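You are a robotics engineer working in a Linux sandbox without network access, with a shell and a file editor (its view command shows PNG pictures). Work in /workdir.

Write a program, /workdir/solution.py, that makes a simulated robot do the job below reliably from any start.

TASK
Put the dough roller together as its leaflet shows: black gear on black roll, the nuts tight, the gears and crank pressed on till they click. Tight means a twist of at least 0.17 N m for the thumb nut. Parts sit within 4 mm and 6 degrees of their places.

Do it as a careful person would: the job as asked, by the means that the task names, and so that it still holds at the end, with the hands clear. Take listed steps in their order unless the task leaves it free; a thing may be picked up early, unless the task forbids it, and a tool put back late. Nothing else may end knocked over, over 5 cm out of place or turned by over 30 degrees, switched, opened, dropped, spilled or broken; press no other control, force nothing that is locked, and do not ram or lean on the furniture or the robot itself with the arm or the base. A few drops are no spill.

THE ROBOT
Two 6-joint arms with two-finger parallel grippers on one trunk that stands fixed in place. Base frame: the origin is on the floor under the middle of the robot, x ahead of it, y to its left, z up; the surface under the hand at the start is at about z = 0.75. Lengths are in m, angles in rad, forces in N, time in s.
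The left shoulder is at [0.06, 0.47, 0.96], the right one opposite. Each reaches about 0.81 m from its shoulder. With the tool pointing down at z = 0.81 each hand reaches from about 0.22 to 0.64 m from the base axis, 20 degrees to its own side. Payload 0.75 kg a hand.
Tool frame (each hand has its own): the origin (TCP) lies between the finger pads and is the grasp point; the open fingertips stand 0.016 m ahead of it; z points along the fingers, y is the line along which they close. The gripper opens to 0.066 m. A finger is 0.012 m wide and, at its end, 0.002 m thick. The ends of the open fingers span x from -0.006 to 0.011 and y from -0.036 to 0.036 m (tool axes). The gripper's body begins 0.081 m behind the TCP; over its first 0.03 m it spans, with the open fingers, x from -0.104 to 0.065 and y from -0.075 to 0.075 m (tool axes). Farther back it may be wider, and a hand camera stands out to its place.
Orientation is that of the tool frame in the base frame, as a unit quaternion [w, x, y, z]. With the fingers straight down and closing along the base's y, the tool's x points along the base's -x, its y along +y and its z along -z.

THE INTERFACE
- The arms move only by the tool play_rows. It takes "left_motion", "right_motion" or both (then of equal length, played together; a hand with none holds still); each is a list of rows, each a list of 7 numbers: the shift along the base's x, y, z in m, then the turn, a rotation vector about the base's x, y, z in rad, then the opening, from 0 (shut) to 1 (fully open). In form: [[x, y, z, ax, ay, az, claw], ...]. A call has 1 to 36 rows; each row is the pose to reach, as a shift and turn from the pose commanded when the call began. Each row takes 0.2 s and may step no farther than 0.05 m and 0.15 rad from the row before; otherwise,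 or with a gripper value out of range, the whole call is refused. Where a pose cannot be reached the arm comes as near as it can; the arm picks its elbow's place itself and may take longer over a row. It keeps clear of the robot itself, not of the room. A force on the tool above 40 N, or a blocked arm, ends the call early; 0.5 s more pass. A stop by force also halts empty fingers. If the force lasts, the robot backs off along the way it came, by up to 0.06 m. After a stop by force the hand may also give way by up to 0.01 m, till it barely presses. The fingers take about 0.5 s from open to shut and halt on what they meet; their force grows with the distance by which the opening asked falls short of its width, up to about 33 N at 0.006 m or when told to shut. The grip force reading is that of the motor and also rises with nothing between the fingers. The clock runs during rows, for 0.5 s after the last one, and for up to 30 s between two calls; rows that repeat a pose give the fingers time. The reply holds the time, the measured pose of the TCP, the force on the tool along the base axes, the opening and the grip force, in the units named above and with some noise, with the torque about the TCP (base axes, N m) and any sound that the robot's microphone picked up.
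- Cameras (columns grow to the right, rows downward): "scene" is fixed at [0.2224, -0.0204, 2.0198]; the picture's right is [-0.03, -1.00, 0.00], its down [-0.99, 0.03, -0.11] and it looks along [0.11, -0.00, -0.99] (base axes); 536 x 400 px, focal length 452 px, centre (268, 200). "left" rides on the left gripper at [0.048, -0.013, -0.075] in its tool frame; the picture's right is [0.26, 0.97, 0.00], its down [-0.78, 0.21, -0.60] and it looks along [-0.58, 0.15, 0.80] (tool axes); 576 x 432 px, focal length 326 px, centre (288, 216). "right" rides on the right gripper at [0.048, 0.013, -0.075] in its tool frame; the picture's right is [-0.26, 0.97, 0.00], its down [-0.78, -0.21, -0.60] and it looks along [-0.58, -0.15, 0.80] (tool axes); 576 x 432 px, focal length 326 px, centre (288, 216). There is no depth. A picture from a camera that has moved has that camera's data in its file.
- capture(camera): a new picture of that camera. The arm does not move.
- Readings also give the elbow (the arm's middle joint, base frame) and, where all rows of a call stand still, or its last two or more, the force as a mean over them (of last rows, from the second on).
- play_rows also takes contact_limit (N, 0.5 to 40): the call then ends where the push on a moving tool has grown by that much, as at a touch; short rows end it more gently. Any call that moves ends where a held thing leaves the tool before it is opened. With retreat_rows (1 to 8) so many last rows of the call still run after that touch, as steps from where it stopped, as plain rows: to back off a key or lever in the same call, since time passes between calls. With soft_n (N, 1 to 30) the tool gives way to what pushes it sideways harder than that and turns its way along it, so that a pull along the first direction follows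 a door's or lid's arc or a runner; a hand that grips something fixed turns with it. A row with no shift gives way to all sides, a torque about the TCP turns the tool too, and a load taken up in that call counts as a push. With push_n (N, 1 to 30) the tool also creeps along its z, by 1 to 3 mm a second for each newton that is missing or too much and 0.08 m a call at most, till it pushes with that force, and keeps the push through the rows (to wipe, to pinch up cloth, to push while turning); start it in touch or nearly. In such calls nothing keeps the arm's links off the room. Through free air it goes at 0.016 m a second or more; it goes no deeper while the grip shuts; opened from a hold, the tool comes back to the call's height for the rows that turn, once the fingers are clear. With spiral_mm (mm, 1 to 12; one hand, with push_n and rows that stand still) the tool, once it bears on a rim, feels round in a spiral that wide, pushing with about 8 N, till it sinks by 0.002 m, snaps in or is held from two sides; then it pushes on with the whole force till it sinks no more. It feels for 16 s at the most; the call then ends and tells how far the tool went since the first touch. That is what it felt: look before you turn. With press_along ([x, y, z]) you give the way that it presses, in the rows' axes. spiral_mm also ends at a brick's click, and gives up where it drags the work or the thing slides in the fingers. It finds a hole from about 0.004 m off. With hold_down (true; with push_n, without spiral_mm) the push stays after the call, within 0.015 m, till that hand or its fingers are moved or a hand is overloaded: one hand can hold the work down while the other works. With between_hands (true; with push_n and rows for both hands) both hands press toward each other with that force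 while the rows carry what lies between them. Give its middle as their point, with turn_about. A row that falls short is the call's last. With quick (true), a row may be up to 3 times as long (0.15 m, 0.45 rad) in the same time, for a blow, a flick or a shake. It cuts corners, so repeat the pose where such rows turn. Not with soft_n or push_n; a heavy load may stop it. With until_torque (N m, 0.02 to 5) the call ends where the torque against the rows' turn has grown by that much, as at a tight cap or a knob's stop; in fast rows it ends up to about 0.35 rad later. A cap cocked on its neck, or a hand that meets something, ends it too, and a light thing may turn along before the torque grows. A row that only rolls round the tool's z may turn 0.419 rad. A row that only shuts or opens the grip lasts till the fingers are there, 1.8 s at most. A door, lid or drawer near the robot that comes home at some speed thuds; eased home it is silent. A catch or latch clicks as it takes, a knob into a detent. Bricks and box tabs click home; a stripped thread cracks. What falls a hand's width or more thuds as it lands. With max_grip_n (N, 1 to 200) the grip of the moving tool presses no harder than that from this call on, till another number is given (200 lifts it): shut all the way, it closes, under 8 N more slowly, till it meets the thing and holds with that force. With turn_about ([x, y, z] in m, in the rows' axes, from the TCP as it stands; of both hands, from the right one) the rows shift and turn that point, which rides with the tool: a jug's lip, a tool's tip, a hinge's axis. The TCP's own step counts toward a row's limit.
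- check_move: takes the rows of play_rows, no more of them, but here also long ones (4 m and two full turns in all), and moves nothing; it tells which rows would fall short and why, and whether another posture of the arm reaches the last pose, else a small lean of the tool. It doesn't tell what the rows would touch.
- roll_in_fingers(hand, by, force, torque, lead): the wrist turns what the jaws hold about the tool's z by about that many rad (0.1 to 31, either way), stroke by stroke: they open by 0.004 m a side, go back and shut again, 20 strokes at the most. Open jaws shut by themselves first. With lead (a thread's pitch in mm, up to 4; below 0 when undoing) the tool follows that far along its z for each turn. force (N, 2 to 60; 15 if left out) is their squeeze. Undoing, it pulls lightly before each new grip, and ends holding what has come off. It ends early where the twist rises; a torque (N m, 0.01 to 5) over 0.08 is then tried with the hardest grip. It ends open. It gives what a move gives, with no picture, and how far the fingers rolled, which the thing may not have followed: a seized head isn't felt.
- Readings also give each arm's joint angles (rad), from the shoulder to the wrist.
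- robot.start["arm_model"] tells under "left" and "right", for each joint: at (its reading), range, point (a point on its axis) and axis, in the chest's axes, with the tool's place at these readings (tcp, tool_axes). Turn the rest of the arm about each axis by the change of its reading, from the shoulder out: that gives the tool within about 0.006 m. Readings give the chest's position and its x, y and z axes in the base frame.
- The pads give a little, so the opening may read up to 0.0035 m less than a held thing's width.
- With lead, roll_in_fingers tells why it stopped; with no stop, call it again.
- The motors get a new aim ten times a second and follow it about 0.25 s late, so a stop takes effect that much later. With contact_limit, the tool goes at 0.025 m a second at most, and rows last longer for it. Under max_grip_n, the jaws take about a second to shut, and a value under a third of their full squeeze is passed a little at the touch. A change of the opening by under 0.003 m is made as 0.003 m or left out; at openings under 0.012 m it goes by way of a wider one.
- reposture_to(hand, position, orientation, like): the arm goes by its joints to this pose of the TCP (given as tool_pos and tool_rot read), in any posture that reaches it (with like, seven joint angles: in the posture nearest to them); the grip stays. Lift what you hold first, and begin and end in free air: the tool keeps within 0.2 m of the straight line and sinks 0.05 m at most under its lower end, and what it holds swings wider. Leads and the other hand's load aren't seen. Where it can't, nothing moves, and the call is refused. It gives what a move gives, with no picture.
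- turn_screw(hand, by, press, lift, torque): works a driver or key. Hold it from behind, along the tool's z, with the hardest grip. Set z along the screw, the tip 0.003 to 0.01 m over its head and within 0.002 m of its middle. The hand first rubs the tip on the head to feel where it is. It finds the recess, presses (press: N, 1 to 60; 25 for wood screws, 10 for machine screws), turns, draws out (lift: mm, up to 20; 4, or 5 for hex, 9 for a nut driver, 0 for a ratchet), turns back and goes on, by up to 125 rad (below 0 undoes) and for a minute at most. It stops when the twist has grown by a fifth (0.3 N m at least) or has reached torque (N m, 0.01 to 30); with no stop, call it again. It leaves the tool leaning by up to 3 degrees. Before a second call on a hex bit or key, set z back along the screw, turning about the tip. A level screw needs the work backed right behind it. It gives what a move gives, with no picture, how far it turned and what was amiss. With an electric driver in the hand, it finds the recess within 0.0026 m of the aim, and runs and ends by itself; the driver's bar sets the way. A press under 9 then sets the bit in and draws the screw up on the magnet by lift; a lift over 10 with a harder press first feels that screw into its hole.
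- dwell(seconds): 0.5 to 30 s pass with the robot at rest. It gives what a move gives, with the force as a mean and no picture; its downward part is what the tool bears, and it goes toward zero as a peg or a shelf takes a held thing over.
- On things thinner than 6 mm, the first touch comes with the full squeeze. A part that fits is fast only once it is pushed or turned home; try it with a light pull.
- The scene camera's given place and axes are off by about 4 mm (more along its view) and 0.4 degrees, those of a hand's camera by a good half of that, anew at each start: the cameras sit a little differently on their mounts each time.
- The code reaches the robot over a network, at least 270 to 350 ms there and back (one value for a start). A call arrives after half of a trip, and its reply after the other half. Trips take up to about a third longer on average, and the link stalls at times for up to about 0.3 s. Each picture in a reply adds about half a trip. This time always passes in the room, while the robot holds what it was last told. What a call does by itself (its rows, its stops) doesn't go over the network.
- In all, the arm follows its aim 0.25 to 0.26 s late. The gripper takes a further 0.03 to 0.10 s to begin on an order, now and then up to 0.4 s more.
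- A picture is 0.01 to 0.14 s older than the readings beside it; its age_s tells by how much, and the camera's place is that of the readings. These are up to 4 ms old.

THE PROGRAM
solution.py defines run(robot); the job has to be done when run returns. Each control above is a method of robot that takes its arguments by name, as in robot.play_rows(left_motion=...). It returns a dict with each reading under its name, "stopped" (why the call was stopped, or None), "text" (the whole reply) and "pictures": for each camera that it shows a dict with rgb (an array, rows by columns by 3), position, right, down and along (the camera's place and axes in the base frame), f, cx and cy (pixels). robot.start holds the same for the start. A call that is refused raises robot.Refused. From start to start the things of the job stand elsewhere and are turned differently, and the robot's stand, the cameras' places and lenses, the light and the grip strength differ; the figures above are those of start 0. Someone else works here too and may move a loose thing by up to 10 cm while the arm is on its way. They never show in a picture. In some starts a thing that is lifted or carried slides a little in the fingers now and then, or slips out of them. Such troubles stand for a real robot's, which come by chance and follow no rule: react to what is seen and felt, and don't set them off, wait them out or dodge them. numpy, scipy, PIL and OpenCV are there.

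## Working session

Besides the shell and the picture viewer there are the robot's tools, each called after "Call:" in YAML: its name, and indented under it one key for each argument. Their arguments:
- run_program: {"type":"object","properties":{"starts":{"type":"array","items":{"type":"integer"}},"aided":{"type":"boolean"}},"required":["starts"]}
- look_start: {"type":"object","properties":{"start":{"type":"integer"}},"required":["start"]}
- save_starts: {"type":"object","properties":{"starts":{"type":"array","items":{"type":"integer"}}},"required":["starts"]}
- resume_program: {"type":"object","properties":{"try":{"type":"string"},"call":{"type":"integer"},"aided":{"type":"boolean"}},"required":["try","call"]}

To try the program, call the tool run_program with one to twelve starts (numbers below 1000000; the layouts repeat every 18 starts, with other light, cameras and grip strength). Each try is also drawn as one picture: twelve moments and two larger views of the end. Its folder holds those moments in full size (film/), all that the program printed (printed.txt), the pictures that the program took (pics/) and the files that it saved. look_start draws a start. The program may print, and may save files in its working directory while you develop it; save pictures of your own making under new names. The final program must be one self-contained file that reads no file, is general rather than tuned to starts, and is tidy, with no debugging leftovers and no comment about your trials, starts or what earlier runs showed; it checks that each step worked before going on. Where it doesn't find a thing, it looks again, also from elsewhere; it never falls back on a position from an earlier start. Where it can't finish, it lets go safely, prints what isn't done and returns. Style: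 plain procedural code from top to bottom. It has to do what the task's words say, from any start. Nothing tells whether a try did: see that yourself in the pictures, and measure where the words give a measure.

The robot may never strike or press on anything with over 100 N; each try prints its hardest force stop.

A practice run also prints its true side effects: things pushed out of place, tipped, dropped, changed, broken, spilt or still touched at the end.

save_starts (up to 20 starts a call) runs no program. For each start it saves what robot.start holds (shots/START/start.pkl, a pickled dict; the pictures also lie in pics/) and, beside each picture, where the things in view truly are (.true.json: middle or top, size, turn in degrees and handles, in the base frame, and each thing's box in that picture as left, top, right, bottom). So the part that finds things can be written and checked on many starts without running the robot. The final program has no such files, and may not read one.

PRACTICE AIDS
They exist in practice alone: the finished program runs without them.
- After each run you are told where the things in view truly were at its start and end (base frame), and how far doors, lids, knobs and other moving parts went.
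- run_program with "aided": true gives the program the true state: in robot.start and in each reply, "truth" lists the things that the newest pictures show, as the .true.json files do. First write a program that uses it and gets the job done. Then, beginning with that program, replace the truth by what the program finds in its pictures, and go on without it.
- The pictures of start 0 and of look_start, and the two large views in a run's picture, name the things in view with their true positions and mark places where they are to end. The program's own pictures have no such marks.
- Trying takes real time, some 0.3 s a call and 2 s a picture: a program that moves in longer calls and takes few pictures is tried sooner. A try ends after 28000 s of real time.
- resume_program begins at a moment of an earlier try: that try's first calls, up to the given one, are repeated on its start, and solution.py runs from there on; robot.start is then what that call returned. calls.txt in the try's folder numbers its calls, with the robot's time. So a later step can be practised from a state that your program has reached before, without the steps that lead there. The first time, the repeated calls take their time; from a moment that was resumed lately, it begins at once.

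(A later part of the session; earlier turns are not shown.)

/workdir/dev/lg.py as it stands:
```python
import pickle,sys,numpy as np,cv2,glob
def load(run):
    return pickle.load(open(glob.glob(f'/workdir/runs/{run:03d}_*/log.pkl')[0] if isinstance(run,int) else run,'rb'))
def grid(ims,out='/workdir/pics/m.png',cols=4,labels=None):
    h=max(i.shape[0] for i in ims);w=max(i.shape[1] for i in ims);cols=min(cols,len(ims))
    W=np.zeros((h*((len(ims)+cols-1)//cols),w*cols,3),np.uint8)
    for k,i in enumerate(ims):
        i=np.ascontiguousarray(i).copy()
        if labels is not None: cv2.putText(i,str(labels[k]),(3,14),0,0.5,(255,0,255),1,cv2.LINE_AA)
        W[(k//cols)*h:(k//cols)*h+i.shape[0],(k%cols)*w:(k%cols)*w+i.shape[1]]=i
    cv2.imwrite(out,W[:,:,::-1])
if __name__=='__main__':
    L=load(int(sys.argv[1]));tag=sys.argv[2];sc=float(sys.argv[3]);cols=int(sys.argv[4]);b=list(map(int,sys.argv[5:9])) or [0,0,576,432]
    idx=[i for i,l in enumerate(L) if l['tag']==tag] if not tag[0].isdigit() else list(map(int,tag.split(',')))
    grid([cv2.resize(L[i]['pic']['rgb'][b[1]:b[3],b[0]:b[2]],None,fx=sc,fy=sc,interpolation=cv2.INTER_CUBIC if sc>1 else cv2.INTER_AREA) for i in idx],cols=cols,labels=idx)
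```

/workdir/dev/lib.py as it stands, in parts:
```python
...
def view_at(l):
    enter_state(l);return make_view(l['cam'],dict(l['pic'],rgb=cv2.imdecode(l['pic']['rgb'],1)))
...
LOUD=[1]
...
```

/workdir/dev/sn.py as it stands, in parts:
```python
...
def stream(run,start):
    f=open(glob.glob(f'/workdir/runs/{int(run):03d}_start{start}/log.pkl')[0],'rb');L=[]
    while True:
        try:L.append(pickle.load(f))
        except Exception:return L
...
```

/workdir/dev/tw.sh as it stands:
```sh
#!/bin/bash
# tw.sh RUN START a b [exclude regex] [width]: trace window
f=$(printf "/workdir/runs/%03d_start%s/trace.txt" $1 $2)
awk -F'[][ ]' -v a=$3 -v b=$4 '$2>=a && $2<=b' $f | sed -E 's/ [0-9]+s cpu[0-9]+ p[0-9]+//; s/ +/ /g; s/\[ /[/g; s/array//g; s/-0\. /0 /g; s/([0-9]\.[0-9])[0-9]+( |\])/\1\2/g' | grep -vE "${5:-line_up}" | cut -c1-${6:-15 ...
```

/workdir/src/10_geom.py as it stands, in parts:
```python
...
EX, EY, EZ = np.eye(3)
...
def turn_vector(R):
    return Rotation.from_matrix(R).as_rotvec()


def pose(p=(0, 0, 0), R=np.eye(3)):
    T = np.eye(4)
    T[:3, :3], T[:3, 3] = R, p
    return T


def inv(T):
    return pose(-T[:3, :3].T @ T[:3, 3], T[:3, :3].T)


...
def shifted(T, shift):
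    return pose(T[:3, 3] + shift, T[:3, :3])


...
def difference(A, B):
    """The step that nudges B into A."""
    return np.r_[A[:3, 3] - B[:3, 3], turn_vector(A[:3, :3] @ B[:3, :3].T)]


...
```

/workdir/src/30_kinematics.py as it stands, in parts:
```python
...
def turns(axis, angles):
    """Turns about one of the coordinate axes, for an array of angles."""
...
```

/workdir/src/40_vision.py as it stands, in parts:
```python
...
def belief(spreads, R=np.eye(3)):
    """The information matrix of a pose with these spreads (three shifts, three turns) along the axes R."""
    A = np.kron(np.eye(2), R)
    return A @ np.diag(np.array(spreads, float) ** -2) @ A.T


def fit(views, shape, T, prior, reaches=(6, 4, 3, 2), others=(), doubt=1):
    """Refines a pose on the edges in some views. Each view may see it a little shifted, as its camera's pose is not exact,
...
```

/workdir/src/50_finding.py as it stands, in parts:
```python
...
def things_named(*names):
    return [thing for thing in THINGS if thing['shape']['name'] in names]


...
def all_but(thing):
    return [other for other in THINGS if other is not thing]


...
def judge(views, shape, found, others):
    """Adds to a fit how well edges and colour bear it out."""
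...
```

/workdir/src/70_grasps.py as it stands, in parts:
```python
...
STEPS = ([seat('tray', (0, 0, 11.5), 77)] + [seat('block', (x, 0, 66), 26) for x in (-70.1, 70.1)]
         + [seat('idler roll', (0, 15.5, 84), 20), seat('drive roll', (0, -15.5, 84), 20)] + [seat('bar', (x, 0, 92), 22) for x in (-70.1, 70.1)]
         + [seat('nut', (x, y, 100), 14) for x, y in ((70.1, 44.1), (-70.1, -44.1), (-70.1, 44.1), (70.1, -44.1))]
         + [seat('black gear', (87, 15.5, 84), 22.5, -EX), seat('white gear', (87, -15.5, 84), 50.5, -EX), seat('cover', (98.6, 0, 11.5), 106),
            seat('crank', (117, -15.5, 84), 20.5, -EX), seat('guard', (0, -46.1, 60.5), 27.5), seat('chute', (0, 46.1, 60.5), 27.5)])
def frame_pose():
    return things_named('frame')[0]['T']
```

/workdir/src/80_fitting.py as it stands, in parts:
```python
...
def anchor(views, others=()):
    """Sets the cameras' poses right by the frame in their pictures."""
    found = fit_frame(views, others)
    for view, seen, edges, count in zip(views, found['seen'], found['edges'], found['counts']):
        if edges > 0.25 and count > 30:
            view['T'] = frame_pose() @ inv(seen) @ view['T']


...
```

```bash
cd /workdir; cat runs/019_start*/trace.txt runs/020_start*/trace.txt | grep "  frame " | sed 's/[][]/ /g' | python3 -c "
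import sys,re,numpy as np
R=[]
for l in sys.stdin:
    w=l.split('frame')[1].split();a,b=float(w[0]),float(w[1]);n=sum(float(x) for x in w[2:-6]);R.append((a,b,n,np.hypot(float(w[-6]),float(w[-5])),float(w[-4])))
R=np.array(R);print(len(R))
for lo,hi in((0,30),(30,60),(60,120),(120,200),(200,300),(300,5000)):
    m=(R[:,2]>=lo)&(R[:,2]<hi)
    if m.any(): print(lo,hi,m.sum(),'steady pct',np.percentile(R[m,0],[0,2,10,50]).round(2),'moved chosen',(R[m,1]>R[m,0]+.03).sum(),'shift pct',np.percentile(R[m,3],[50,90,99,100]).round(1))
m=R[:,1]>R[:,0]+.03
print(R[m].round(2).tolist()[:60])
"; grep -h "stroke\|STEP nut" runs/019_start5/trace.txt | cut -c1-120 | head -24
```

```text
920
0 30 30 steady pct [0. 0. 0. 0.] moved chosen 0 shift pct [0.  1.1 2.  2.2]
30 60 34 steady pct [0.35 0.37 0.52 0.56] moved chosen 0 shift pct [2.  3.4 3.5 3.6]
60 120 89 steady pct [0.23 0.34 0.46 0.57] moved chosen 12 shift pct [ 1.2  4.  11.9 12.5]
120 200 258 steady pct [0.2  0.34 0.43 0.66] moved chosen 12 shift pct [1.  2.5 5.2 9.7]
200 300 160 steady pct [0.29 0.41 0.56 0.68] moved chosen 9 shift pct [ 1.   2.2  6.7 10.7]
300 5000 349 steady pct [0.34 0.55 0.64 0.69] moved chosen 3 shift pct [1.  2.2 6.3 7.7]
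[[0.42, 0.46, 124.0, 2.43, 0.04], [0.42, 0.46, 137.0, 2.03, -0.38], [0.54, 0.58, 71.0, 11.77, 0.32], [0.5, 0.54, 134.0, 2.46, -0.05], [0.34, 0.43, 868.0, 7.67, -3.01], [0.34, 0.42, 185.0, 9.67, -4.09], [0.2, 0.26, 158.0, 3.89, -1.56], [0.31, 0.56, 173.0, 5.11, -0.16], [0.48, 0.71, 210.0, 1.11, 0.18], [0.42, 0.47, 223.0, 6.47, -3.91], [0.47, 0.68, 219.0, 3.9, 0.07], [0.41, 0.44, 213.0, 0.69, -1.27], [0.41, 0.44, 215.0, 1.05, -0.69], [0.44, 0.63, 213.0, 3.07, -1.49], [0.51, 0.71, 222.0, 1.6, 0.14], [0.64, 0.69, 131.0, 2.23, -0.06], [0.24, 0.55, 101.0, 6.19, -0.3], [0.23, 0.59, 96.0, 6.21, 0.07], [0.44, 0.51, 145.0, 2.24, -0.18], [0.46, 0.52, 112.0, 1.92, -0.34], [0.46, 0.5, 113.0, 2.48, 0.15], [0.51, 0.57, 175.0, 5.31, 0.42], [0.48, 0.6, 642.0, 6.36, 0.54], [0.39, 0.64, 171.0, 5.22, 0.23], [0.29, 0.63, 210.0, 10.71, -0.11], [0.6, 0.64, 67.0, 1.01, 0.29], [0.5, 0.57, 73.0, 7.58, -1.04], [0.51, 0.63, 73.0, 6.4, -1.32], [0.55, 0.6, 62.0, 3.3, -0.02], [0.34, 0.49, 125.0, 4.22, 3.9], [0.36, 0.49, 486.0, 6.49, -4.12], [0.38, 0.59, 112.0, 12.52, -1.22], [0.45, 0.49, 146.0, 4.42, -0.18], [0.44, 0.59, 81.0, 5.43, -0.51], [0.55, 0.59, 104.0, 1.38, 0.31], [0.64, 0.68, 282.0, 6.97, 0.27]]
[756 1619s cpu105 p167]   stroke 1.2 False [ 72.7  -46.51 127.26] F [3.2, 1.5, -0.1] T [-0.11, 0.0, 0.01] w 0.024 g 17.5
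[762 1632s cpu105 p167]   stroke 6.0 False [ 72.79 -46.69 124.96] F [0.9, 0.9, -0.8] T [0.01, -0.03, 0.01] w 0.024 g 12.
[766 1641s cpu105 p167]   stroke 10.8 False [ 72.94 -46.67 124.75] F [2.1, 1.6, 1.5] T [-0.08, 0.03, 0.02] w 0.0228 g 13
[770 1651s cpu105 p167]   stroke 15.6 False [ 72.66 -46.53 125.87] F [-0.3, 0.5, 2.1] T [-0.07, 0.05, 0.04] w 0.0226 g 1
[775 1662s cpu105 p167]   stroke 20.3 False [ 72.05 -46.89 123.25] F [2.7, 2.9, -3.5] T [-0.03, 0.02, 0.05] w 0.0226 g 1
[779 1672s cpu105 p167]   stroke 25.1 False [ 72.96 -46.5  123.45] F [0.4, -0.4, -0.7] T [0.08, -0.14, 0.04] w 0.0226 g 
[784 1683s cpu105 p167]   stroke 29.9 False [ 71.87 -46.72 122.29] F [1.8, 1.3, -0.2] T [-0.15, 0.09, 0.01] w 0.0226 g 1
[788 1693s cpu105 p167]   stroke 34.7 False [ 72.75 -46.33 122.36] F [1.7, -0.2, 0.4] T [-0.07, -0.01, 0.02] w 0.0226 g 
[792 1702s cpu105 p167]   stroke 37.9 True [ 72.66 -48.25 122.42] F [-1.5, -1.2, 0.5] T [-0.01, -0.01, -0.23] w 0.023 g 
[802 1718s cpu106 p169] STEP nut done
[832 1779s cpu109 p176]   stroke 1.0 False [ 70.43  40.76 126.84] F [0.3, -0.3, 1.4] T [-0.19, 0.14, 0.01] w 0.0245 g 17
[838 1793s cpu109 p176]   stroke 5.8 False [ 70.18  41.59 124.23] F [1.9, 0.5, -0.8] T [0.0, 0.15, 0.04] w 0.0242 g 13.1
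[842 1803s cpu110 p176]   stroke 10.6 False [ 70.44  41.45 124.7 ] F [1.1, 0.6, 0.7] T [0.0, 0.09, 0.06] w 0.024 g 12.7
[846 1812s cpu110 p176]   stroke 15.4 False [ 70.19  41.4  125.1 ] F [-1.8, -0.4, 0.4] T [-0.03, 0.1, 0.02] w 0.023 g 14
[854 1829s cpu110 p176]   stroke 20.2 False [ 70.96  41.64 121.71] F [-2.0, -2.7, 0.2] T [0.11, -0.06, 0.02] w 0.0226 g 
[858 1838s cpu110 p176]   stroke 25.0 False [ 70.18  41.59 123.2 ] F [1.5, 0.7, -0.8] T [-0.04, 0.11, 0.04] w 0.0226 g 1
[865 1853s cpu110 p176]   stroke 29.7 False [ 70.17  41.71 123.3 ] F [3.8, 3.8, 6.9] T [-0.12, 0.15, 0.0] w 0.0226 g 12.
[874 1872s cpu110 p176]   stroke 34.5 False [ 71.63  42.03 120.89] F [2.2, 1.8, 0.8] T [0.07, -0.01, 0.0] w 0.0226 g 15.
[878 1881s cpu110 p176]   stroke 37.9 True [ 71.02  39.55 122.04] F [-2.6, 0.7, 0.6] T [-0.05, 0.05, -0.19] w 0.0233 g 1
[890 1898s cpu111 p178] STEP nut done
[950 2037s cpu124 p191]   stroke 0.0 False [-69.5   44.99 129.26] F [0.0, 1.7, 1.2] T [0.13, 0.05, 0.0] w 0.024 g 17.5
[957 2052s cpu125 p191]   stroke 4.8 False [-69.79  43.9  125.38] F [0.5, -2.1, -0.3] T [0.04, 0.04, -0.01] w 0.0226 g 1
[961 2062s cpu125 p191]   stroke 9.6 False [-70.41  44.57 123.6 ] F [1.6, -0.8, 2.1] T [0.21, 0.14, 0.05] w 0.0226 g 12.
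[967 2075s cpu125 p191]   stroke 14.4 False [-70.34  44.88 123.25] F [1.5, -0.6, -2.0] T [0.16, 0.12, 0.03] w 0.0226 g 1
```

```bash
cd /workdir && grep -H "  seat \|STEP" runs/019_start*/trace.txt | sed 's/runs.019_start//; s/.trace.txt//; s/cpu[0-9]* p[0-9]*//' | awk '/  seat /{l=$0;next}{print $4,$5,$6,$7,"|",l}' | grep -v "^nut done\|^block done\|^bar done\|roll done" | cut -c1-200; grep -n "def judge" -A22 src/50_finding.py
```

```text
STEP tray done  | 0:[255 666s ]   seat 0.78 0.75 [235 389] [0.84 0.42 0.47 0.1  0.01 1.12] truth (array([1. , 1. , 0.5]), 0, None)
STEP block done  | 0:[294 747s ]   seat 0.8 0.81 [408 401] [ 0.48  0.56 -0.27 -0.06 -0.19 -0.04] truth (array([ 0. ,  2.2, -0. ]), 0, None)
STEP block done  | 0:[350 867s ]   seat 0.75 0.76 [336 430] [-0.26  0.7   0.6  -0.21  0.1  -0.13] truth (array([-0.1, -0.2,  0. ]), 0, None)
STEP bar done  | 0:[467 1117s ]   seat 0.59 0.62 [290 335] [ 0.39 -0.29  0.08 -0.25  0.08 -0.05] truth (array([-0.1, -1.2,  0. ]), 0, None)
STEP bar done  | 0:[514 1214s ]   seat 0.56 0.57 [397 349] [-1.04  1.    0.2  -0.08  0.04 -0.01] truth (array([-1. ,  2.2, -0. ]), 0, None)
STEP nut done  | 0:[703 1583s ]   seat 0.43 0.63 [165 157] [ 0.16 -0.13 -0.2  -0.   -0.06  0.  ] truth (array([ 0.8, -1.3, -0.5]), 0, None)
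STEP nut NOT DONE | 0:[794 1761s ]   seat 0.43 0.57 [161 119] [-0.35  1.22 -0.41  4.55  1.96 -0.  ] truth (array([-0.9, -1.2, -0.5]), 0, None)
STEP nut done  | 0:[817 1796s ]   seat 0.37 0.54 [124 168] [-0.8   0.53  0.21  0.34  3.79  0.  ] truth (array([ 0.2,  0.6, -0.5]), 0, None)
STEP tray done  | 1:[203 559s ]   seat 0.76 0.76 [180 397] [ 0.34  1.69  0.2   0.25 -0.09  0.05] truth (array([0.1, 3. , 0.5]), 0, None)
STEP block done  | 1:[242 639s ]   seat 0.82 0.83 [320 331] [-0.51  0.58  0.   -0.18 -0.02  0.05] truth (array([-1.1,  0.7,  0. ]), 0, None)
STEP tray NOT DONE | 2:[188 514s ]   seat 0.61 0.71 [303 448] [ 0.8   1.32  3.13 -0.21 -0.65  1.15] truth (array([-1. ,  1. ,  0.5]), 0, None)
STEP tray done  | 2:[211 555s ]   seat 0.59 0.67 [288 349] [-1.35  0.93  2.    0.07  0.8  -0.29] truth (array([-2. ,  0.9,  0.5]), 1, None)
STEP block done  | 2:[248 630s ]   seat 0.82 0.82 [407 405] [-0.45 -0.51  0.01  0.08  0.09  0.1 ] truth (array([-0. , -0.8, -0. ]), 0, None)
STEP block done  | 2:[296 725s ]   seat 0.66 0.64 [322 393] [-0.08 -0.05 -0.3   0.1  -0.04  0.08] truth (array([ 0.1, -0.2,  0. ]), 0, None)
STEP bar done  | 2:[491 1130s ]   seat 0.63 0.66 [336 365] [ 0.25 -0.38  0.28 -0.01 -0.1  -0.24] truth (array([-0. , -0.1,  0. ]), 0, None)
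STEP bar done  | 2:[532 1209s ]   seat 0.62 0.6 [243 337] [ 0.    0.81 -0.12  0.02  0.04  0.25] truth (array([-0. ,  1.1, -0. ]), 0, None)
STEP nut done  | 2:[607 1373s ]   seat 0.35 0.52 [131 128] [ 0.14 -0.26 -0.31 -0.24  0.13 -0.  ] truth (array([-0.3,  0.9, -0.5]), 0, None)
STEP black gear done | 2:[3073 6099s ]   seat 0.37 0.68 [178 151] [-3.46  0.63  0.45 -0.    0.28 -0.08] truth None
STEP white gear done | 2:[3137 6229s ]   seat 0.42 0.63 [167 154] [-3.65 -0.23 -0.24  0.    0.77 -0.2 ] truth (array([-2.5,  0.2, -0. ]), 90, None)
STEP cover done  | 2:[3350 6642s ]   seat 0.76 0.78 [116 228] [ 0.21 -0.39 -0.41  0.03  0.03 -0.25] truth (array([ 0.7, -0. , -0. ]), 0, None)
STEP tray NOT DONE | 3:[282 714s ]   seat 0.43 0.68 [193 356] [-2.43  4.86  1.13  2.86  1.76  0.82] truth (array([-1.9,  4.1,  3.5]), 2, None)
STEP tray done  | 4:[157 446s ]   seat 0.72 0.75 [257 438] [-0.95  0.42  0.43  0.32 -0.02 -1.1 ] truth (array([-1. ,  2. ,  0.5]), 0, None)
STEP block done  | 4:[335 778s ]   seat 0.58 0.59 [442 435] [ 0.41  0.33 -0.26  0.12 -0.17  0.1 ] truth (array([-0.1, -0.8, -0. ]), 0, None)
STEP block done  | 4:[491 1227s ]   seat 0.67 0.66 [321 400] [-0.16 -0.24 -0.14  0.04 -0.12  0.08] truth (array([-0.9, -0.2,  0. ]), 0, None)
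STEP bar done  | 4:[637 1543s ]   seat 0.59 0.58 [323 351] [-0.35  0.08  0.6  -0.28  0.04  1.04] truth (array([-1.1,  0.8, -0. ]), 0, None)
STEP bar done  | 4:[674 1617s ]   seat 0.58 0.63 [339 257] [ 0.09 -0.57  0.53 -0.31 -2.83 -0.18] truth (array([ 0.1, -1.9,  0. ]), 0, None)
STEP nut done  | 4:[752 1788s ]   seat 0.41 0.47 [153 130] [ 0.54  0.03 -0.14  0.35 -1.54  0.  ] truth (array([-0.9,  0.8, -0.5]), 0, None)
STEP nut done  | 4:[842 1981s ]   seat 0.41 0.56 [144 166] [-0.04  0.12 -0.16  0.21  0.27  0.  ] truth (array([ 0.7,  1. , -0.5]), 0, None)
STEP tray NOT DONE | 5:[175 473s ]   seat 0.47 0.7 [261 434] [-0.51  4.82  5.56  2.62 -0.32 -0.5 ] truth (array([-0.9,  5. ,  3.5]), 2, None)
STEP tray done  | 5:[207 537s ]   seat 0.73 0.71 [234 430] [ 0.1   0.39  0.13  0.01 -0.26 -0.05] truth (array([0. , 2. , 0.5]), 0, None)
STEP block done  | 5:[425 951s ]   seat 0.67 0.7 [408 453] [-0.63  0.88  0.1   0.15  0.24 -0.16] truth (array([-0.1,  0.2, -0. ]), 0, None)
STEP block done  | 5:[503 1098s ]   seat 0.73 0.74 [328 423] [ 0.17  0.57  0.56 -0.17 -0.39 -0.02] truth (array([0.1, 1.8, 0. ]), 0, None)
STEP bar done  | 5:[623 1349s ]   seat 0.59 0.59 [320 318] [-0.43 -0.38  0.47  0.21 -0.1   0.45] truth (array([-0.1, -0. , -0. ]), 0, None)
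STEP bar done  | 5:[726 1552s ]   seat 0.52 0.54 [314 254] [-0.76  0.96 -0.18 -0.06 -0.04  0.01] truth (array([-0.9,  2. ,  0. ]), 0, None)
STEP nut done  | 5:[802 1718s ]   seat 0.36 0.55 [138 161] [ 0.34 -0.53 -0.83 -1.48  1.27 -0.  ] truth (array([-0.1,  0.1, -0.5]), 0, None)
STEP nut done  | 5:[890 1898s ]   seat 0.36 0.49 [136 153] [ 0.4   0.14 -0.21  1.55 -1.29  0.  ] truth (array([ 0.4, -0.9, -0.5]), 0, None)
STEP nut done  | 5:[1022 2177s ]   seat 0.36 0.54 [156 151] [ 0.05  0.23 -0.19  1.78 -0.23  0.  ] truth (array([ 0.6,  0.7, -0.5]), 0, None)
STEP nut done  | 5:[1144 2448s ]   seat 0.39 0.57 [139 132] [ 0.01  0.33 -1.15  2.15 -2.3   0.  ] truth (array([-1.2,  2.2, -0.5]), 0, None)
STEP black gear done | 5:[1194 2543s ]   seat 0.29 0.62 [191 164] [-3.43  0.74  0.38 -0.    0.27  0.15] truth None
STEP white gear done | 5:[1252 2655s ]   seat 0.27 0.44 [181 180] [-3.29 -0.88  0.75  0.    0.45  0.06] truth (array([-3.3, -1.7, -0. ]), 90, None)
STEP cover done  | 5:[1457 3042s ]   seat 0.76 0.76 [102 331] [-0.2   0.72 -0.    0.02 -0.07 -0.16] truth (array([-0.6, -0.2, -0. ]), 0, None)
STEP crank done  | 5:[1497 3132s ]   seat 0.43 0.63 [266 255] [-2.59  1.27  0.99  1.01  0.45 -0.02] truth None
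STEP guard done  | 5:[1764 3658s ]   seat 0.83 0.69 [134 184] [ 0.57  0.78 -0.62 -0.13  0.06 -0.03] truth (array([ 0.7,  1. , -0.5]), 1, None)
STEP chute done  | 5:[1927 4035s ]   seat 0.8 0.8 [218 275] [ 0.71 -0.06 -0.3  -0.19 -0.   -0.06] truth (array([ 1.5, -0.2, -0.7]), 1, None)
STEP tray done  | 6:[172 496s ]   seat 0.7 0.72 [214 407] [-0.03  0.76  0.26 -0.22 -0.23  0.32] truth (array([0. , 1. , 0.5]), 0, None)
STEP block done  | 6:[226 599s ]   seat 0.79 0.8 [408 409] [-0.66  0.6  -0.11 -0.01  0.35  0.02] truth (array([-1.1,  1.1, -0. ]), 0, None)
STEP block done  | 6:[263 675s ]   seat 0.72 0.73 [434 424] [-0.62  0.5  -0.65 -0.01 -0.07  0.  ] truth (array([-0.9,  0.9,  0. ]), 0, None)
STEP bar done  | 6:[374 910s ]   seat 0.63 0.63 [322 357] [-0.87  0.69  0.17 -0.09 -0.19  0.28] truth (array([-1.1,  1.1, -0. ]), 0, None)
STEP bar done  | 6:[439 1071s ]   seat 0.63 0.65 [373 371] [-0.32  0.46  0.04 -0.15  0.05 -0.27] truth (array([-0.9,  0.9,  0. ]), 0, None)
STEP nut done  | 6:[540 1281s ]   seat 0.42 0.45 [151 158] [0.08 0.32 0.01 0.02 0.   0.  ] truth (array([-0.8,  0. , -0.5]), 0, None)
STEP nut NOT DONE | 6:[681 1556s ]   seat 0.42 0.52 [136 158] [ 0.79  0.56 -0.1   2.09 -3.78  0.  ] truth (array([-0.4,  0.2, -0.5]), 0, None)
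STEP nut done  | 6:[703 1591s ]   seat 0.46 0.58 [137 158] [ 0.27  0.32  0.06  1.45 -0.7  -0.  ] truth (array([ 0.3,  1.3, -0.5]), 0, None)
STEP nut done  | 6:[956 2271s ]   seat 0.38 0.59 [159 134] [-0.25  0.13  0.19  1.28  0.14  0.  ] truth (array([-1. , -0.8, -0.5]), 0, None)
STEP nut NOT DONE | 6:[1105 2573s ]   seat 0.4 0.45 [149 129] [ 1.35  0.44  0.24  1.23 -5.46 -0.  ] truth (array([ 1.2, -0.6, -0.5]), 0, None)
STEP nut done  | 6:[1132 2618s ]   seat 0.34 0.49 [141 169] [-0.4   0.71  0.51  3.16  0.05  0.  ] truth (array([ 1.2, -0.6, -0.5]), 0, None)
STEP black gear done | 6:[1179 2718s ]   seat 0.34 0.6 [188 129] [-4.02  0.53  0.89 -0.    3.21  0.3 ] truth None
STEP white gear done | 6:[1240 2843s ]   seat 0.38 0.49 [172 166] [-3.91  1.16  0.3   0.    0.38  1.17] truth (array([-2.9,  1.9, -0. ]), 90, None)
STEP cover done  | 6:[1357 3068s ]   seat 0.73 0.72 [ 99 321] [ 0.09  0.08 -0.27 -0.   -0.04  0.3 ] truth (array([ 0.4,  0.5, -0. ]), 0, None)
STEP crank NOT DONE | 6:[1410 3171s ]   seat 0.21 0.29 [287 209] [-3.21 13.45  0.47 26.62  3.22 -3.21] truth None
STEP tray NOT DONE | 8:[192 511s ]   seat 0.48 0.65 [180 473] [-0.88 -2.74 -0.52  0.18  1.52  2.1 ] truth (array([0. , 1. , 0.5]), 1, None)
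STEP tray NOT DONE | 8:[267 648s ]   seat 0.68 0.76 [202 394] [-2.2   2.4   1.38 -1.07 -0.34 -0.21] truth (array([-2. ,  3. ,  0.5]), 0, None)
STEP tray done  | 8:[294 702s ]   seat 0.69 0.72 [266 428] [-0.62  0.57 -0.73  0.16 -0.15 -0.2 ] truth (array([-2. , -0. ,  0.5]), 0, None)
STEP block done  | 8:[330 776s ]   seat 0.7 0.71 [408 454] [-0.27  0.5  -0.54 -0.11 -0.04  0.06] truth (array([-0.1,  1.9,  0. ]), 0, None)
STEP block done  | 8:[506 1263s ]   seat 0.68 0.68 [430 437] [-0.54  0.53 -0.26  0.13  0.04 -0.15] truth (array([ 0.1,  1. , -0. ]), 0, None)
STEP bar done  | 8:[612 1489s ]   seat 0.59 0.62 [343 269] [-0.86  0.34  0.17  0.26 -0.07 -0.14] truth (array([-1.1,  2. ,  0. ]), 0, None)
STEP bar done  | 8:[691 1654s ]   seat 0.58 0.58 [324 342] [-1.    0.82  0.1   0.05  0.07 -0.04] truth (array([ 0.1, -0. , -0. ]), 0, None)
STEP nut done  | 8:[768 1809s ]   seat 0.35 0.47 [135 135] [ 0.08  0.22 -0.17  1.4   0.77  0.  ] truth (array([ 0.5,  1.1, -0.5]), 0, None)
STEP nut done  | 8:[849 1977s ]   seat 0.39 0.51 [145 118] [ 0.38  0.11 -0.77  0.54 -0.86 -0.  ] truth (array([-0.8,  0.9, -0.5]), 0, None)
146:def judge(views, shape, found, others):
147-    """Adds to a fit how well edges and colour bear it out."""
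148-    shares = found['counts'] / max(found['counts'].sum(), 1)
149-    inside, beside = shares @ [colour_fit(view, shape, seen, others) for view, seen in zip(views, found['seen'])]
150-    colour = 0.4 + 0.6 * inside - 0.1 * beside if shape['tint'] == 'steel' else inside - 0.5 * beside
151-    found['quality'] = (shares @ found['edges']) * (0.5 + 0.5 * colour) * min(1, found['counts'].sum() / 30)
152-    return found
153-
154-
155-def rack_places(name):
156-    """Where on the boards this kind of thing is kept."""
157-    places = {'drive roll': [('rack board', (-26.3, -125.6, 29), 0)], 'idler roll': [('rack board', (-26.3, -63.6, 29), 0)],
158-              'white gear': [('gear board', (69, -5, 25), 0)], 'black gear': [('gear board', (129, -5, 25), 0)]}
159-    slots = [('rack board', (0, y, 8), yaw) for y in (35.2, 120.2) for yaw in (0, np.pi)] * (name in ('guard', 'chute'))
160-    return [things_named(board)[0]['T'] @ pose(np.array(place) * MM, turn(yaw * EZ)) for board, place, yaw in places.get(name, slots)]
161-
162-
163-def examine(views, shape, spot, reach, others, guesses=()):
164-    """The pose near a spot in which this kind of thing fits the views best. Likely poses may be given to be tried as well."""
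165-    views = best_views(views, spot, shape['radius'], 4)
166-    if not views:
167-        return dict(quality=0)
168-    if 'turned' not in shape:
```

```bash
cd /workdir && dev/tw.sh 19 6 1385 1500 'line_up|held|frame ' 170 | head -50; cat dev/sn.py | head -30
```

```text
[1386] at grasp [0.4 -0.3 0.2] 
[1387] grip 18.6 of 19.2
[1398] entry [0. 0. 0.] 2.3 [0.7 -2.3 -0.0]
[1399] press 0 left 13.6 F [0.5, -3.6, 0.5] T [0.17, 0.14, 0.1] w 0.0 g 32.7 [1.9 0.1 0.8 0.2 -0.1 0.1]
[1400] press 4 left 1.1 F [-0.8, -1.0, -1.5] T [-0.06, -0.08, -0.0] w 0.0 g 32.9 [-1.1 -0.4 0.8 -0.1 0.4 -0.5]
[1401] press 2 left -0.3 F [-0.6, -4.4, -1.3] T [0.1, 0.0, 0.1] w 0.0 g 33.5 [1.2 -0.0 1.6 -0.1 0. 0.0]
[1402] press 2 left -0.4 F [1.0, -4.8, 1.4] T [0.09, 0.13, 0.2] w 0.0 g 33.1 [1.6 -0.0 1.1 -0.0 -0.1 0.0]
[1403] press 6 left -0.9 F [-0.6, -9.5, 1.1] T [0.22, 0.09, 0.3] w 0.0 g 33.1 [1.5 -0.2 1.0 -0.2 -0.1 -0.0]
[1404] play_rows None heard: snap
[1404] press 10 left -2.6 F [2.0, -13.1, 1.5] T [0.28, 0.09, 0.4] w 0.0 g 33.4 [1.5 -0.6 0.8 -0.5 0.2 -0.3]
[1410] seat 0.2 0.2 [287 209] [-3.2 13.4 0.4 26.6 3.2 -3.2] truth None
[1410] STEP crank NOT DONE
[1414] inspect crank 0.2 at [403. -140. 771.] up [-0.0 0.9 0.3]
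[1417] inspect crank 0.2 at [405. -143. 765.] up [-0.1 0.9 -0.0]
[1426] search crank 0.4 at [409. -129. 786.] up [-0.0 -0.9 -0.3]
[1430] inspect crank 0.2 at [409. -128. 784.] up [-0.1 -0.8 -0.5]
[1432] inspect crank 0.2 at [409. -125. 781.] up [-0.0 -0.9 -0.3]
[1460] search crank 0.2 at [340. -650. 782.] up [0.5 -0.7 -0.3]
[1464] inspect crank 0.3 at [410. -144. 776.] up [0.1 0.9 -0.2]
[1466] inspect crank 0.3 at [409. -143. 775.] up [0.1 0.9 -0.2]
[1494] search crank 0.4 at [359. -133. 773.] up [0.0 0.9 -0.3]
[1498] inspect crank 0.3 at [358. -131. 776.] up [-0.0 0.9 -0.2]
[1500] inspect crank 0.3 at [358. -133. 777.] up [0.0 0.9 -0.2]
[1500] PLAN crank 1.9 right [15.5 0. 0. ] [0.0 0.8 -0.5] [-0.3 0.9 -0.1] [117. -15.5]
# sn.py RUN START [tag-substring|call range a-b] [zoom] : shows snaps with overlay, cropped round the overlay
import sys,glob,pickle,numpy as np,cv2
sys.path.insert(0,'/workdir/dev');from lg import grid
def stream(run,start):
    f=open(glob.glob(f'/workdir/runs/{int(run):03d}_start{start}/log.pkl')[0],'rb');L=[]
    while True:
        try:L.append(pickle.load(f))
        except Exception:return L
if __name__=='__main__':
    L=stream(*sys.argv[1:3]);sel=sys.argv[3].split(',');W=int(sys.argv[4]) if len(sys.argv)>4 else 380;ims=[];lab=[]
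    def ok(l):
        r=[s for s in sel if s[0].isdigit()];t=[s for s in sel if not s[0].isdigit()]
        return (not r or any(int(s.split('-')[0])<=l['call']<=int(s.split('-')[-1]) for s in r)) and (not t or any(s in l['tag'] for s in t))
    for l in L:
        if l['cam']=='snap' and ok(l):
            im=cv2.imdecode(l['jpg'],1);uv=l['uv']
            if len(uv):c=(uv.min(0)+uv.max(0))/2;s=np.clip(np.ptp(uv,axis=0).max()*1.3,130,576)
            else:c=np.array([288,216]);s=576
            k=W/s;o=c-np.array([s,s*.8])/2
            im=cv2.warpAffine(im,np.array([[k,0,-o[0]*k],[0,k,-o[1]*k]]),(W,int(W*.8)),flags=cv2.INTER_CUBIC)
            for p in (uv-o)*k:cv2.circle(im,tuple(int(x) for x in np.round(p*16)),11,(255,0,255),-1,cv2.LINE_AA,4)
            ims.append(im);lab.append(f"{l['call']} {l['tag']}")
    print(len(ims));grid(ims[:16],cols=max(1,1540//W),labels=lab)
```

```bash
cd /workdir && python3 dev/sn.py 19 6 1398-1417 380 && grep -n "crank" runs/019_start6/printed.txt runs/019_start5/printed.txt | head; ls runs/019_start6
```

```text
9
calls.txt
film
film.png
log.pkl
pics
printed.txt
solution.py
trace.txt
```

View /workdir/pics/m.png

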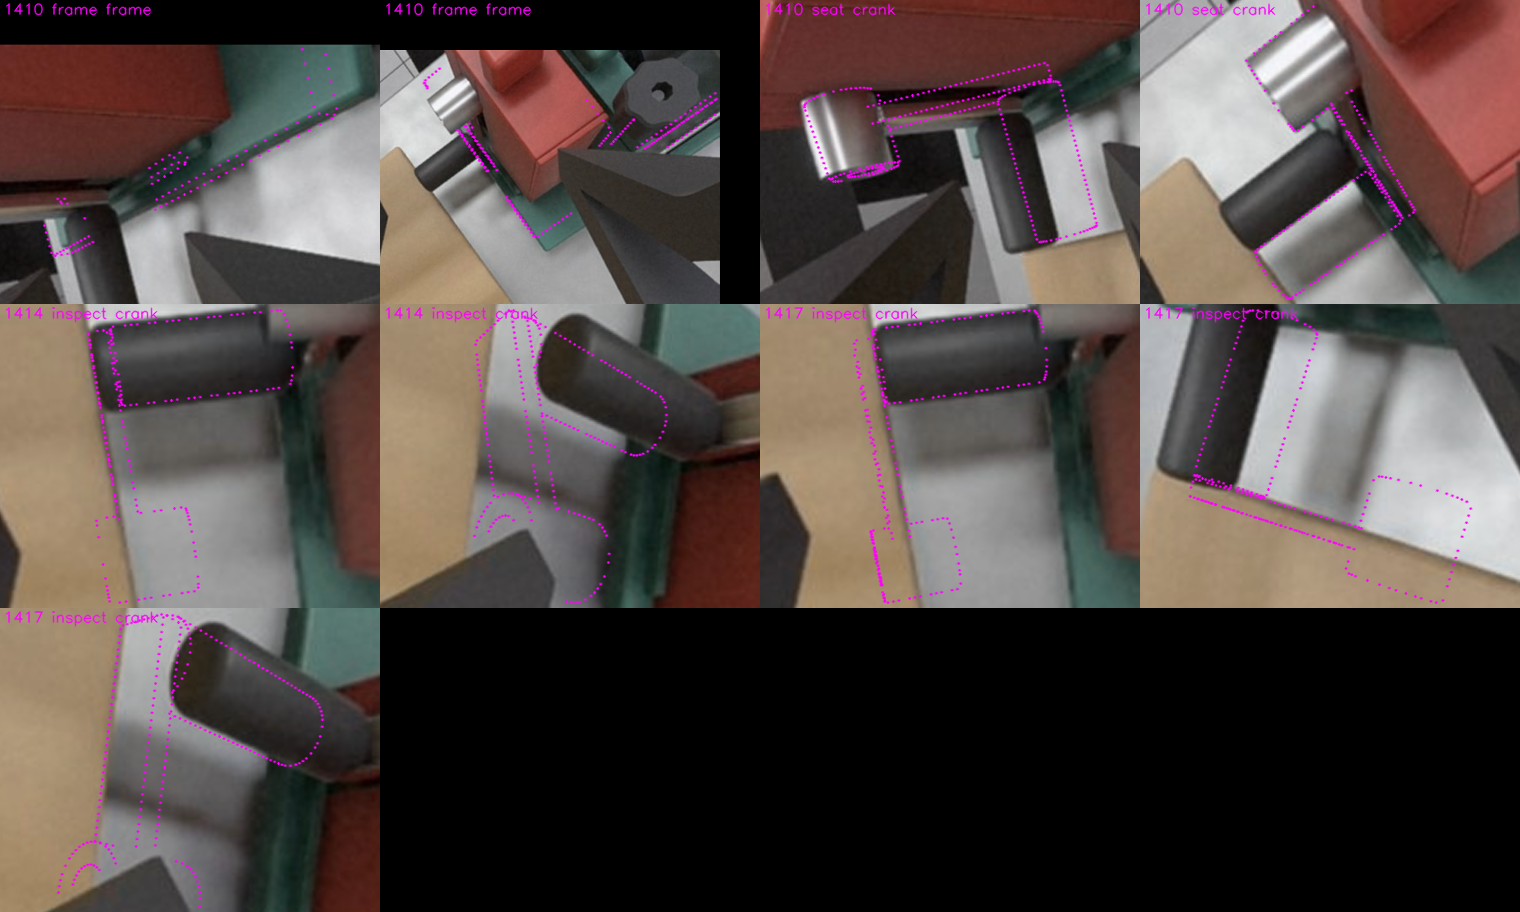

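```bash
cd /workdir && cat > dev/z6.py <<'E'
from lib import *
LOUD[0]=0
for s,a,b in ((6,1405,1410),(6,1411,1417),(5,1490,1497)):
    L=[l for l in stream(19,s) if 'pic' in l and a<=l['call']<=b]
    views=[view_at(l) for l in L];th=things_named('crank')[0];others=all_but(th);shape=th['shape']
    print(s,len(views),'as left',turn_vector((inv(frame_pose())@th['T'])[:3,:3])*57)
    try: anchor(views)
    except Setback: print('lost')
    step=[x for x in STEPS if x['name']=='crank'][0]
    for ang in range(-30,40,6):
        home=frame_pose()@shifted(step['T'],-0.0026*EX)@pose(R=turns(0,np.radians(ang)))
        f=judge(views,shape,fit(views,shape,home,belief([0.002,0.0005,0.0005,0.06,0.005,0.005],frame_pose()[:3,:3]),(6,5,4,3,2),others,0.5),others)
        print('  ',ang,round(f['quality'],2),difference(inv(frame_pose())@f['T'],step['T'])*[1e3,1e3,1e3,57,57,57])
E
cd dev && python3 z6.py
```

```text
6 2 as left [44.57 -1.17 -1.42]
   -30 0.26 [ -4.23   0.24  -0.4  -31.56   0.05   0.03]
   -24 0.24 [ -4.27   0.33  -0.86 -25.94  -0.03   0.07]
   -18 0.22 [ -4.29   0.1   -0.3  -21.5    0.1   -0.02]
   -12 0.19 [-3.82  0.24  0.29 -9.33 -0.12  0.05]
   -6 0.25 [-3.63 -0.52 -0.43 -5.93  0.2  -0.16]
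   0 0.25 [-3.27  0.13  0.57 -1.31 -0.22  0.1 ]
   6 0.34 [-3.36 -0.46 -0.19  8.69  0.01 -0.15]
   12 0.48 [-4.11  0.09  0.32 16.02 -0.11 -0.04]
   18 0.48 [-4.21 -0.01  0.23 16.   -0.07  0.  ]
   24 0.41 [-3.76  0.17  0.7  20.73 -0.28 -0.04]
   30 0.34 [-4.24 -0.45  0.65 26.61 -0.26 -0.05]
   36 0.28 [-3.87  0.02  0.49 35.29 -0.37 -0.11]
6 3 as left [26.62  3.22 -3.21]
   -30 0.21 [ -2.1   -0.25   0.3  -25.94  -0.05   0.04]
   -24 0.2 [ -2.16  -0.12   0.72 -21.47  -0.03   0.13]
   -18 0.22 [ -2.26  -0.15   0.55 -20.53   0.12  -0.  ]
   -12 0.28 [ -1.77  -0.07   0.6  -11.63  -0.14   0.05]
   -6 0.34 [-1.3  -0.04  0.71 -4.71 -0.12 -0.06]
   0 0.6 [-2.09 -1.04 -0.47  1.67  0.36  0.04]
   6 0.36 [-2.57 -0.4   0.62  4.55 -0.04  0.19]
   12 0.32 [-2.43 -0.24  0.45 10.22 -0.01  0.01]
   18 0.26 [-1.97 -0.13  0.56 18.71 -0.01  0.07]
   24 0.25 [-2.02 -0.03  0.1  24.13  0.33  0.26]
   30 0.26 [-2.05 -0.2   0.52 28.51  0.08  0.11]
   36 0.22 [-1.94 -0.46  0.49 36.75 -0.02  0.16]
5 2 as left [44.67 -1.3  -0.6 ]
   -30 0.23 [ -3.13   0.24   0.16 -26.9    0.51  -0.13]
   -24 0.25 [ -2.95   0.43   0.09 -21.73   0.1    0.08]
   -18 0.27 [ -2.98   0.21   0.25 -19.84  -0.07  -0.03]
   -12 0.27 [ -3.29   0.22   0.3  -13.5    0.88  -0.19]
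   -6 0.35 [-3.2   0.22  0.24 -6.59  0.65  0.05]
   0 0.63 [-3.01  0.4   0.28  1.38  0.13  0.04]
   6 0.62 [-3.03  0.37  0.26  1.42  0.12  0.03]
   12 0.37 [-2.87  0.32  0.03  9.84 -0.15  0.24]
   18 0.33 [-3.03 -0.04  0.13 14.92  0.01  0.11]
   24 0.28 [-2.96  0.48  0.02 22.62 -0.04  0.08]
   30 0.28 [-2.85  0.4   0.25 30.97 -0.15  0.08]
   36 0.28 [-2.93  0.29  0.14 31.27 -0.08  0.12]
```

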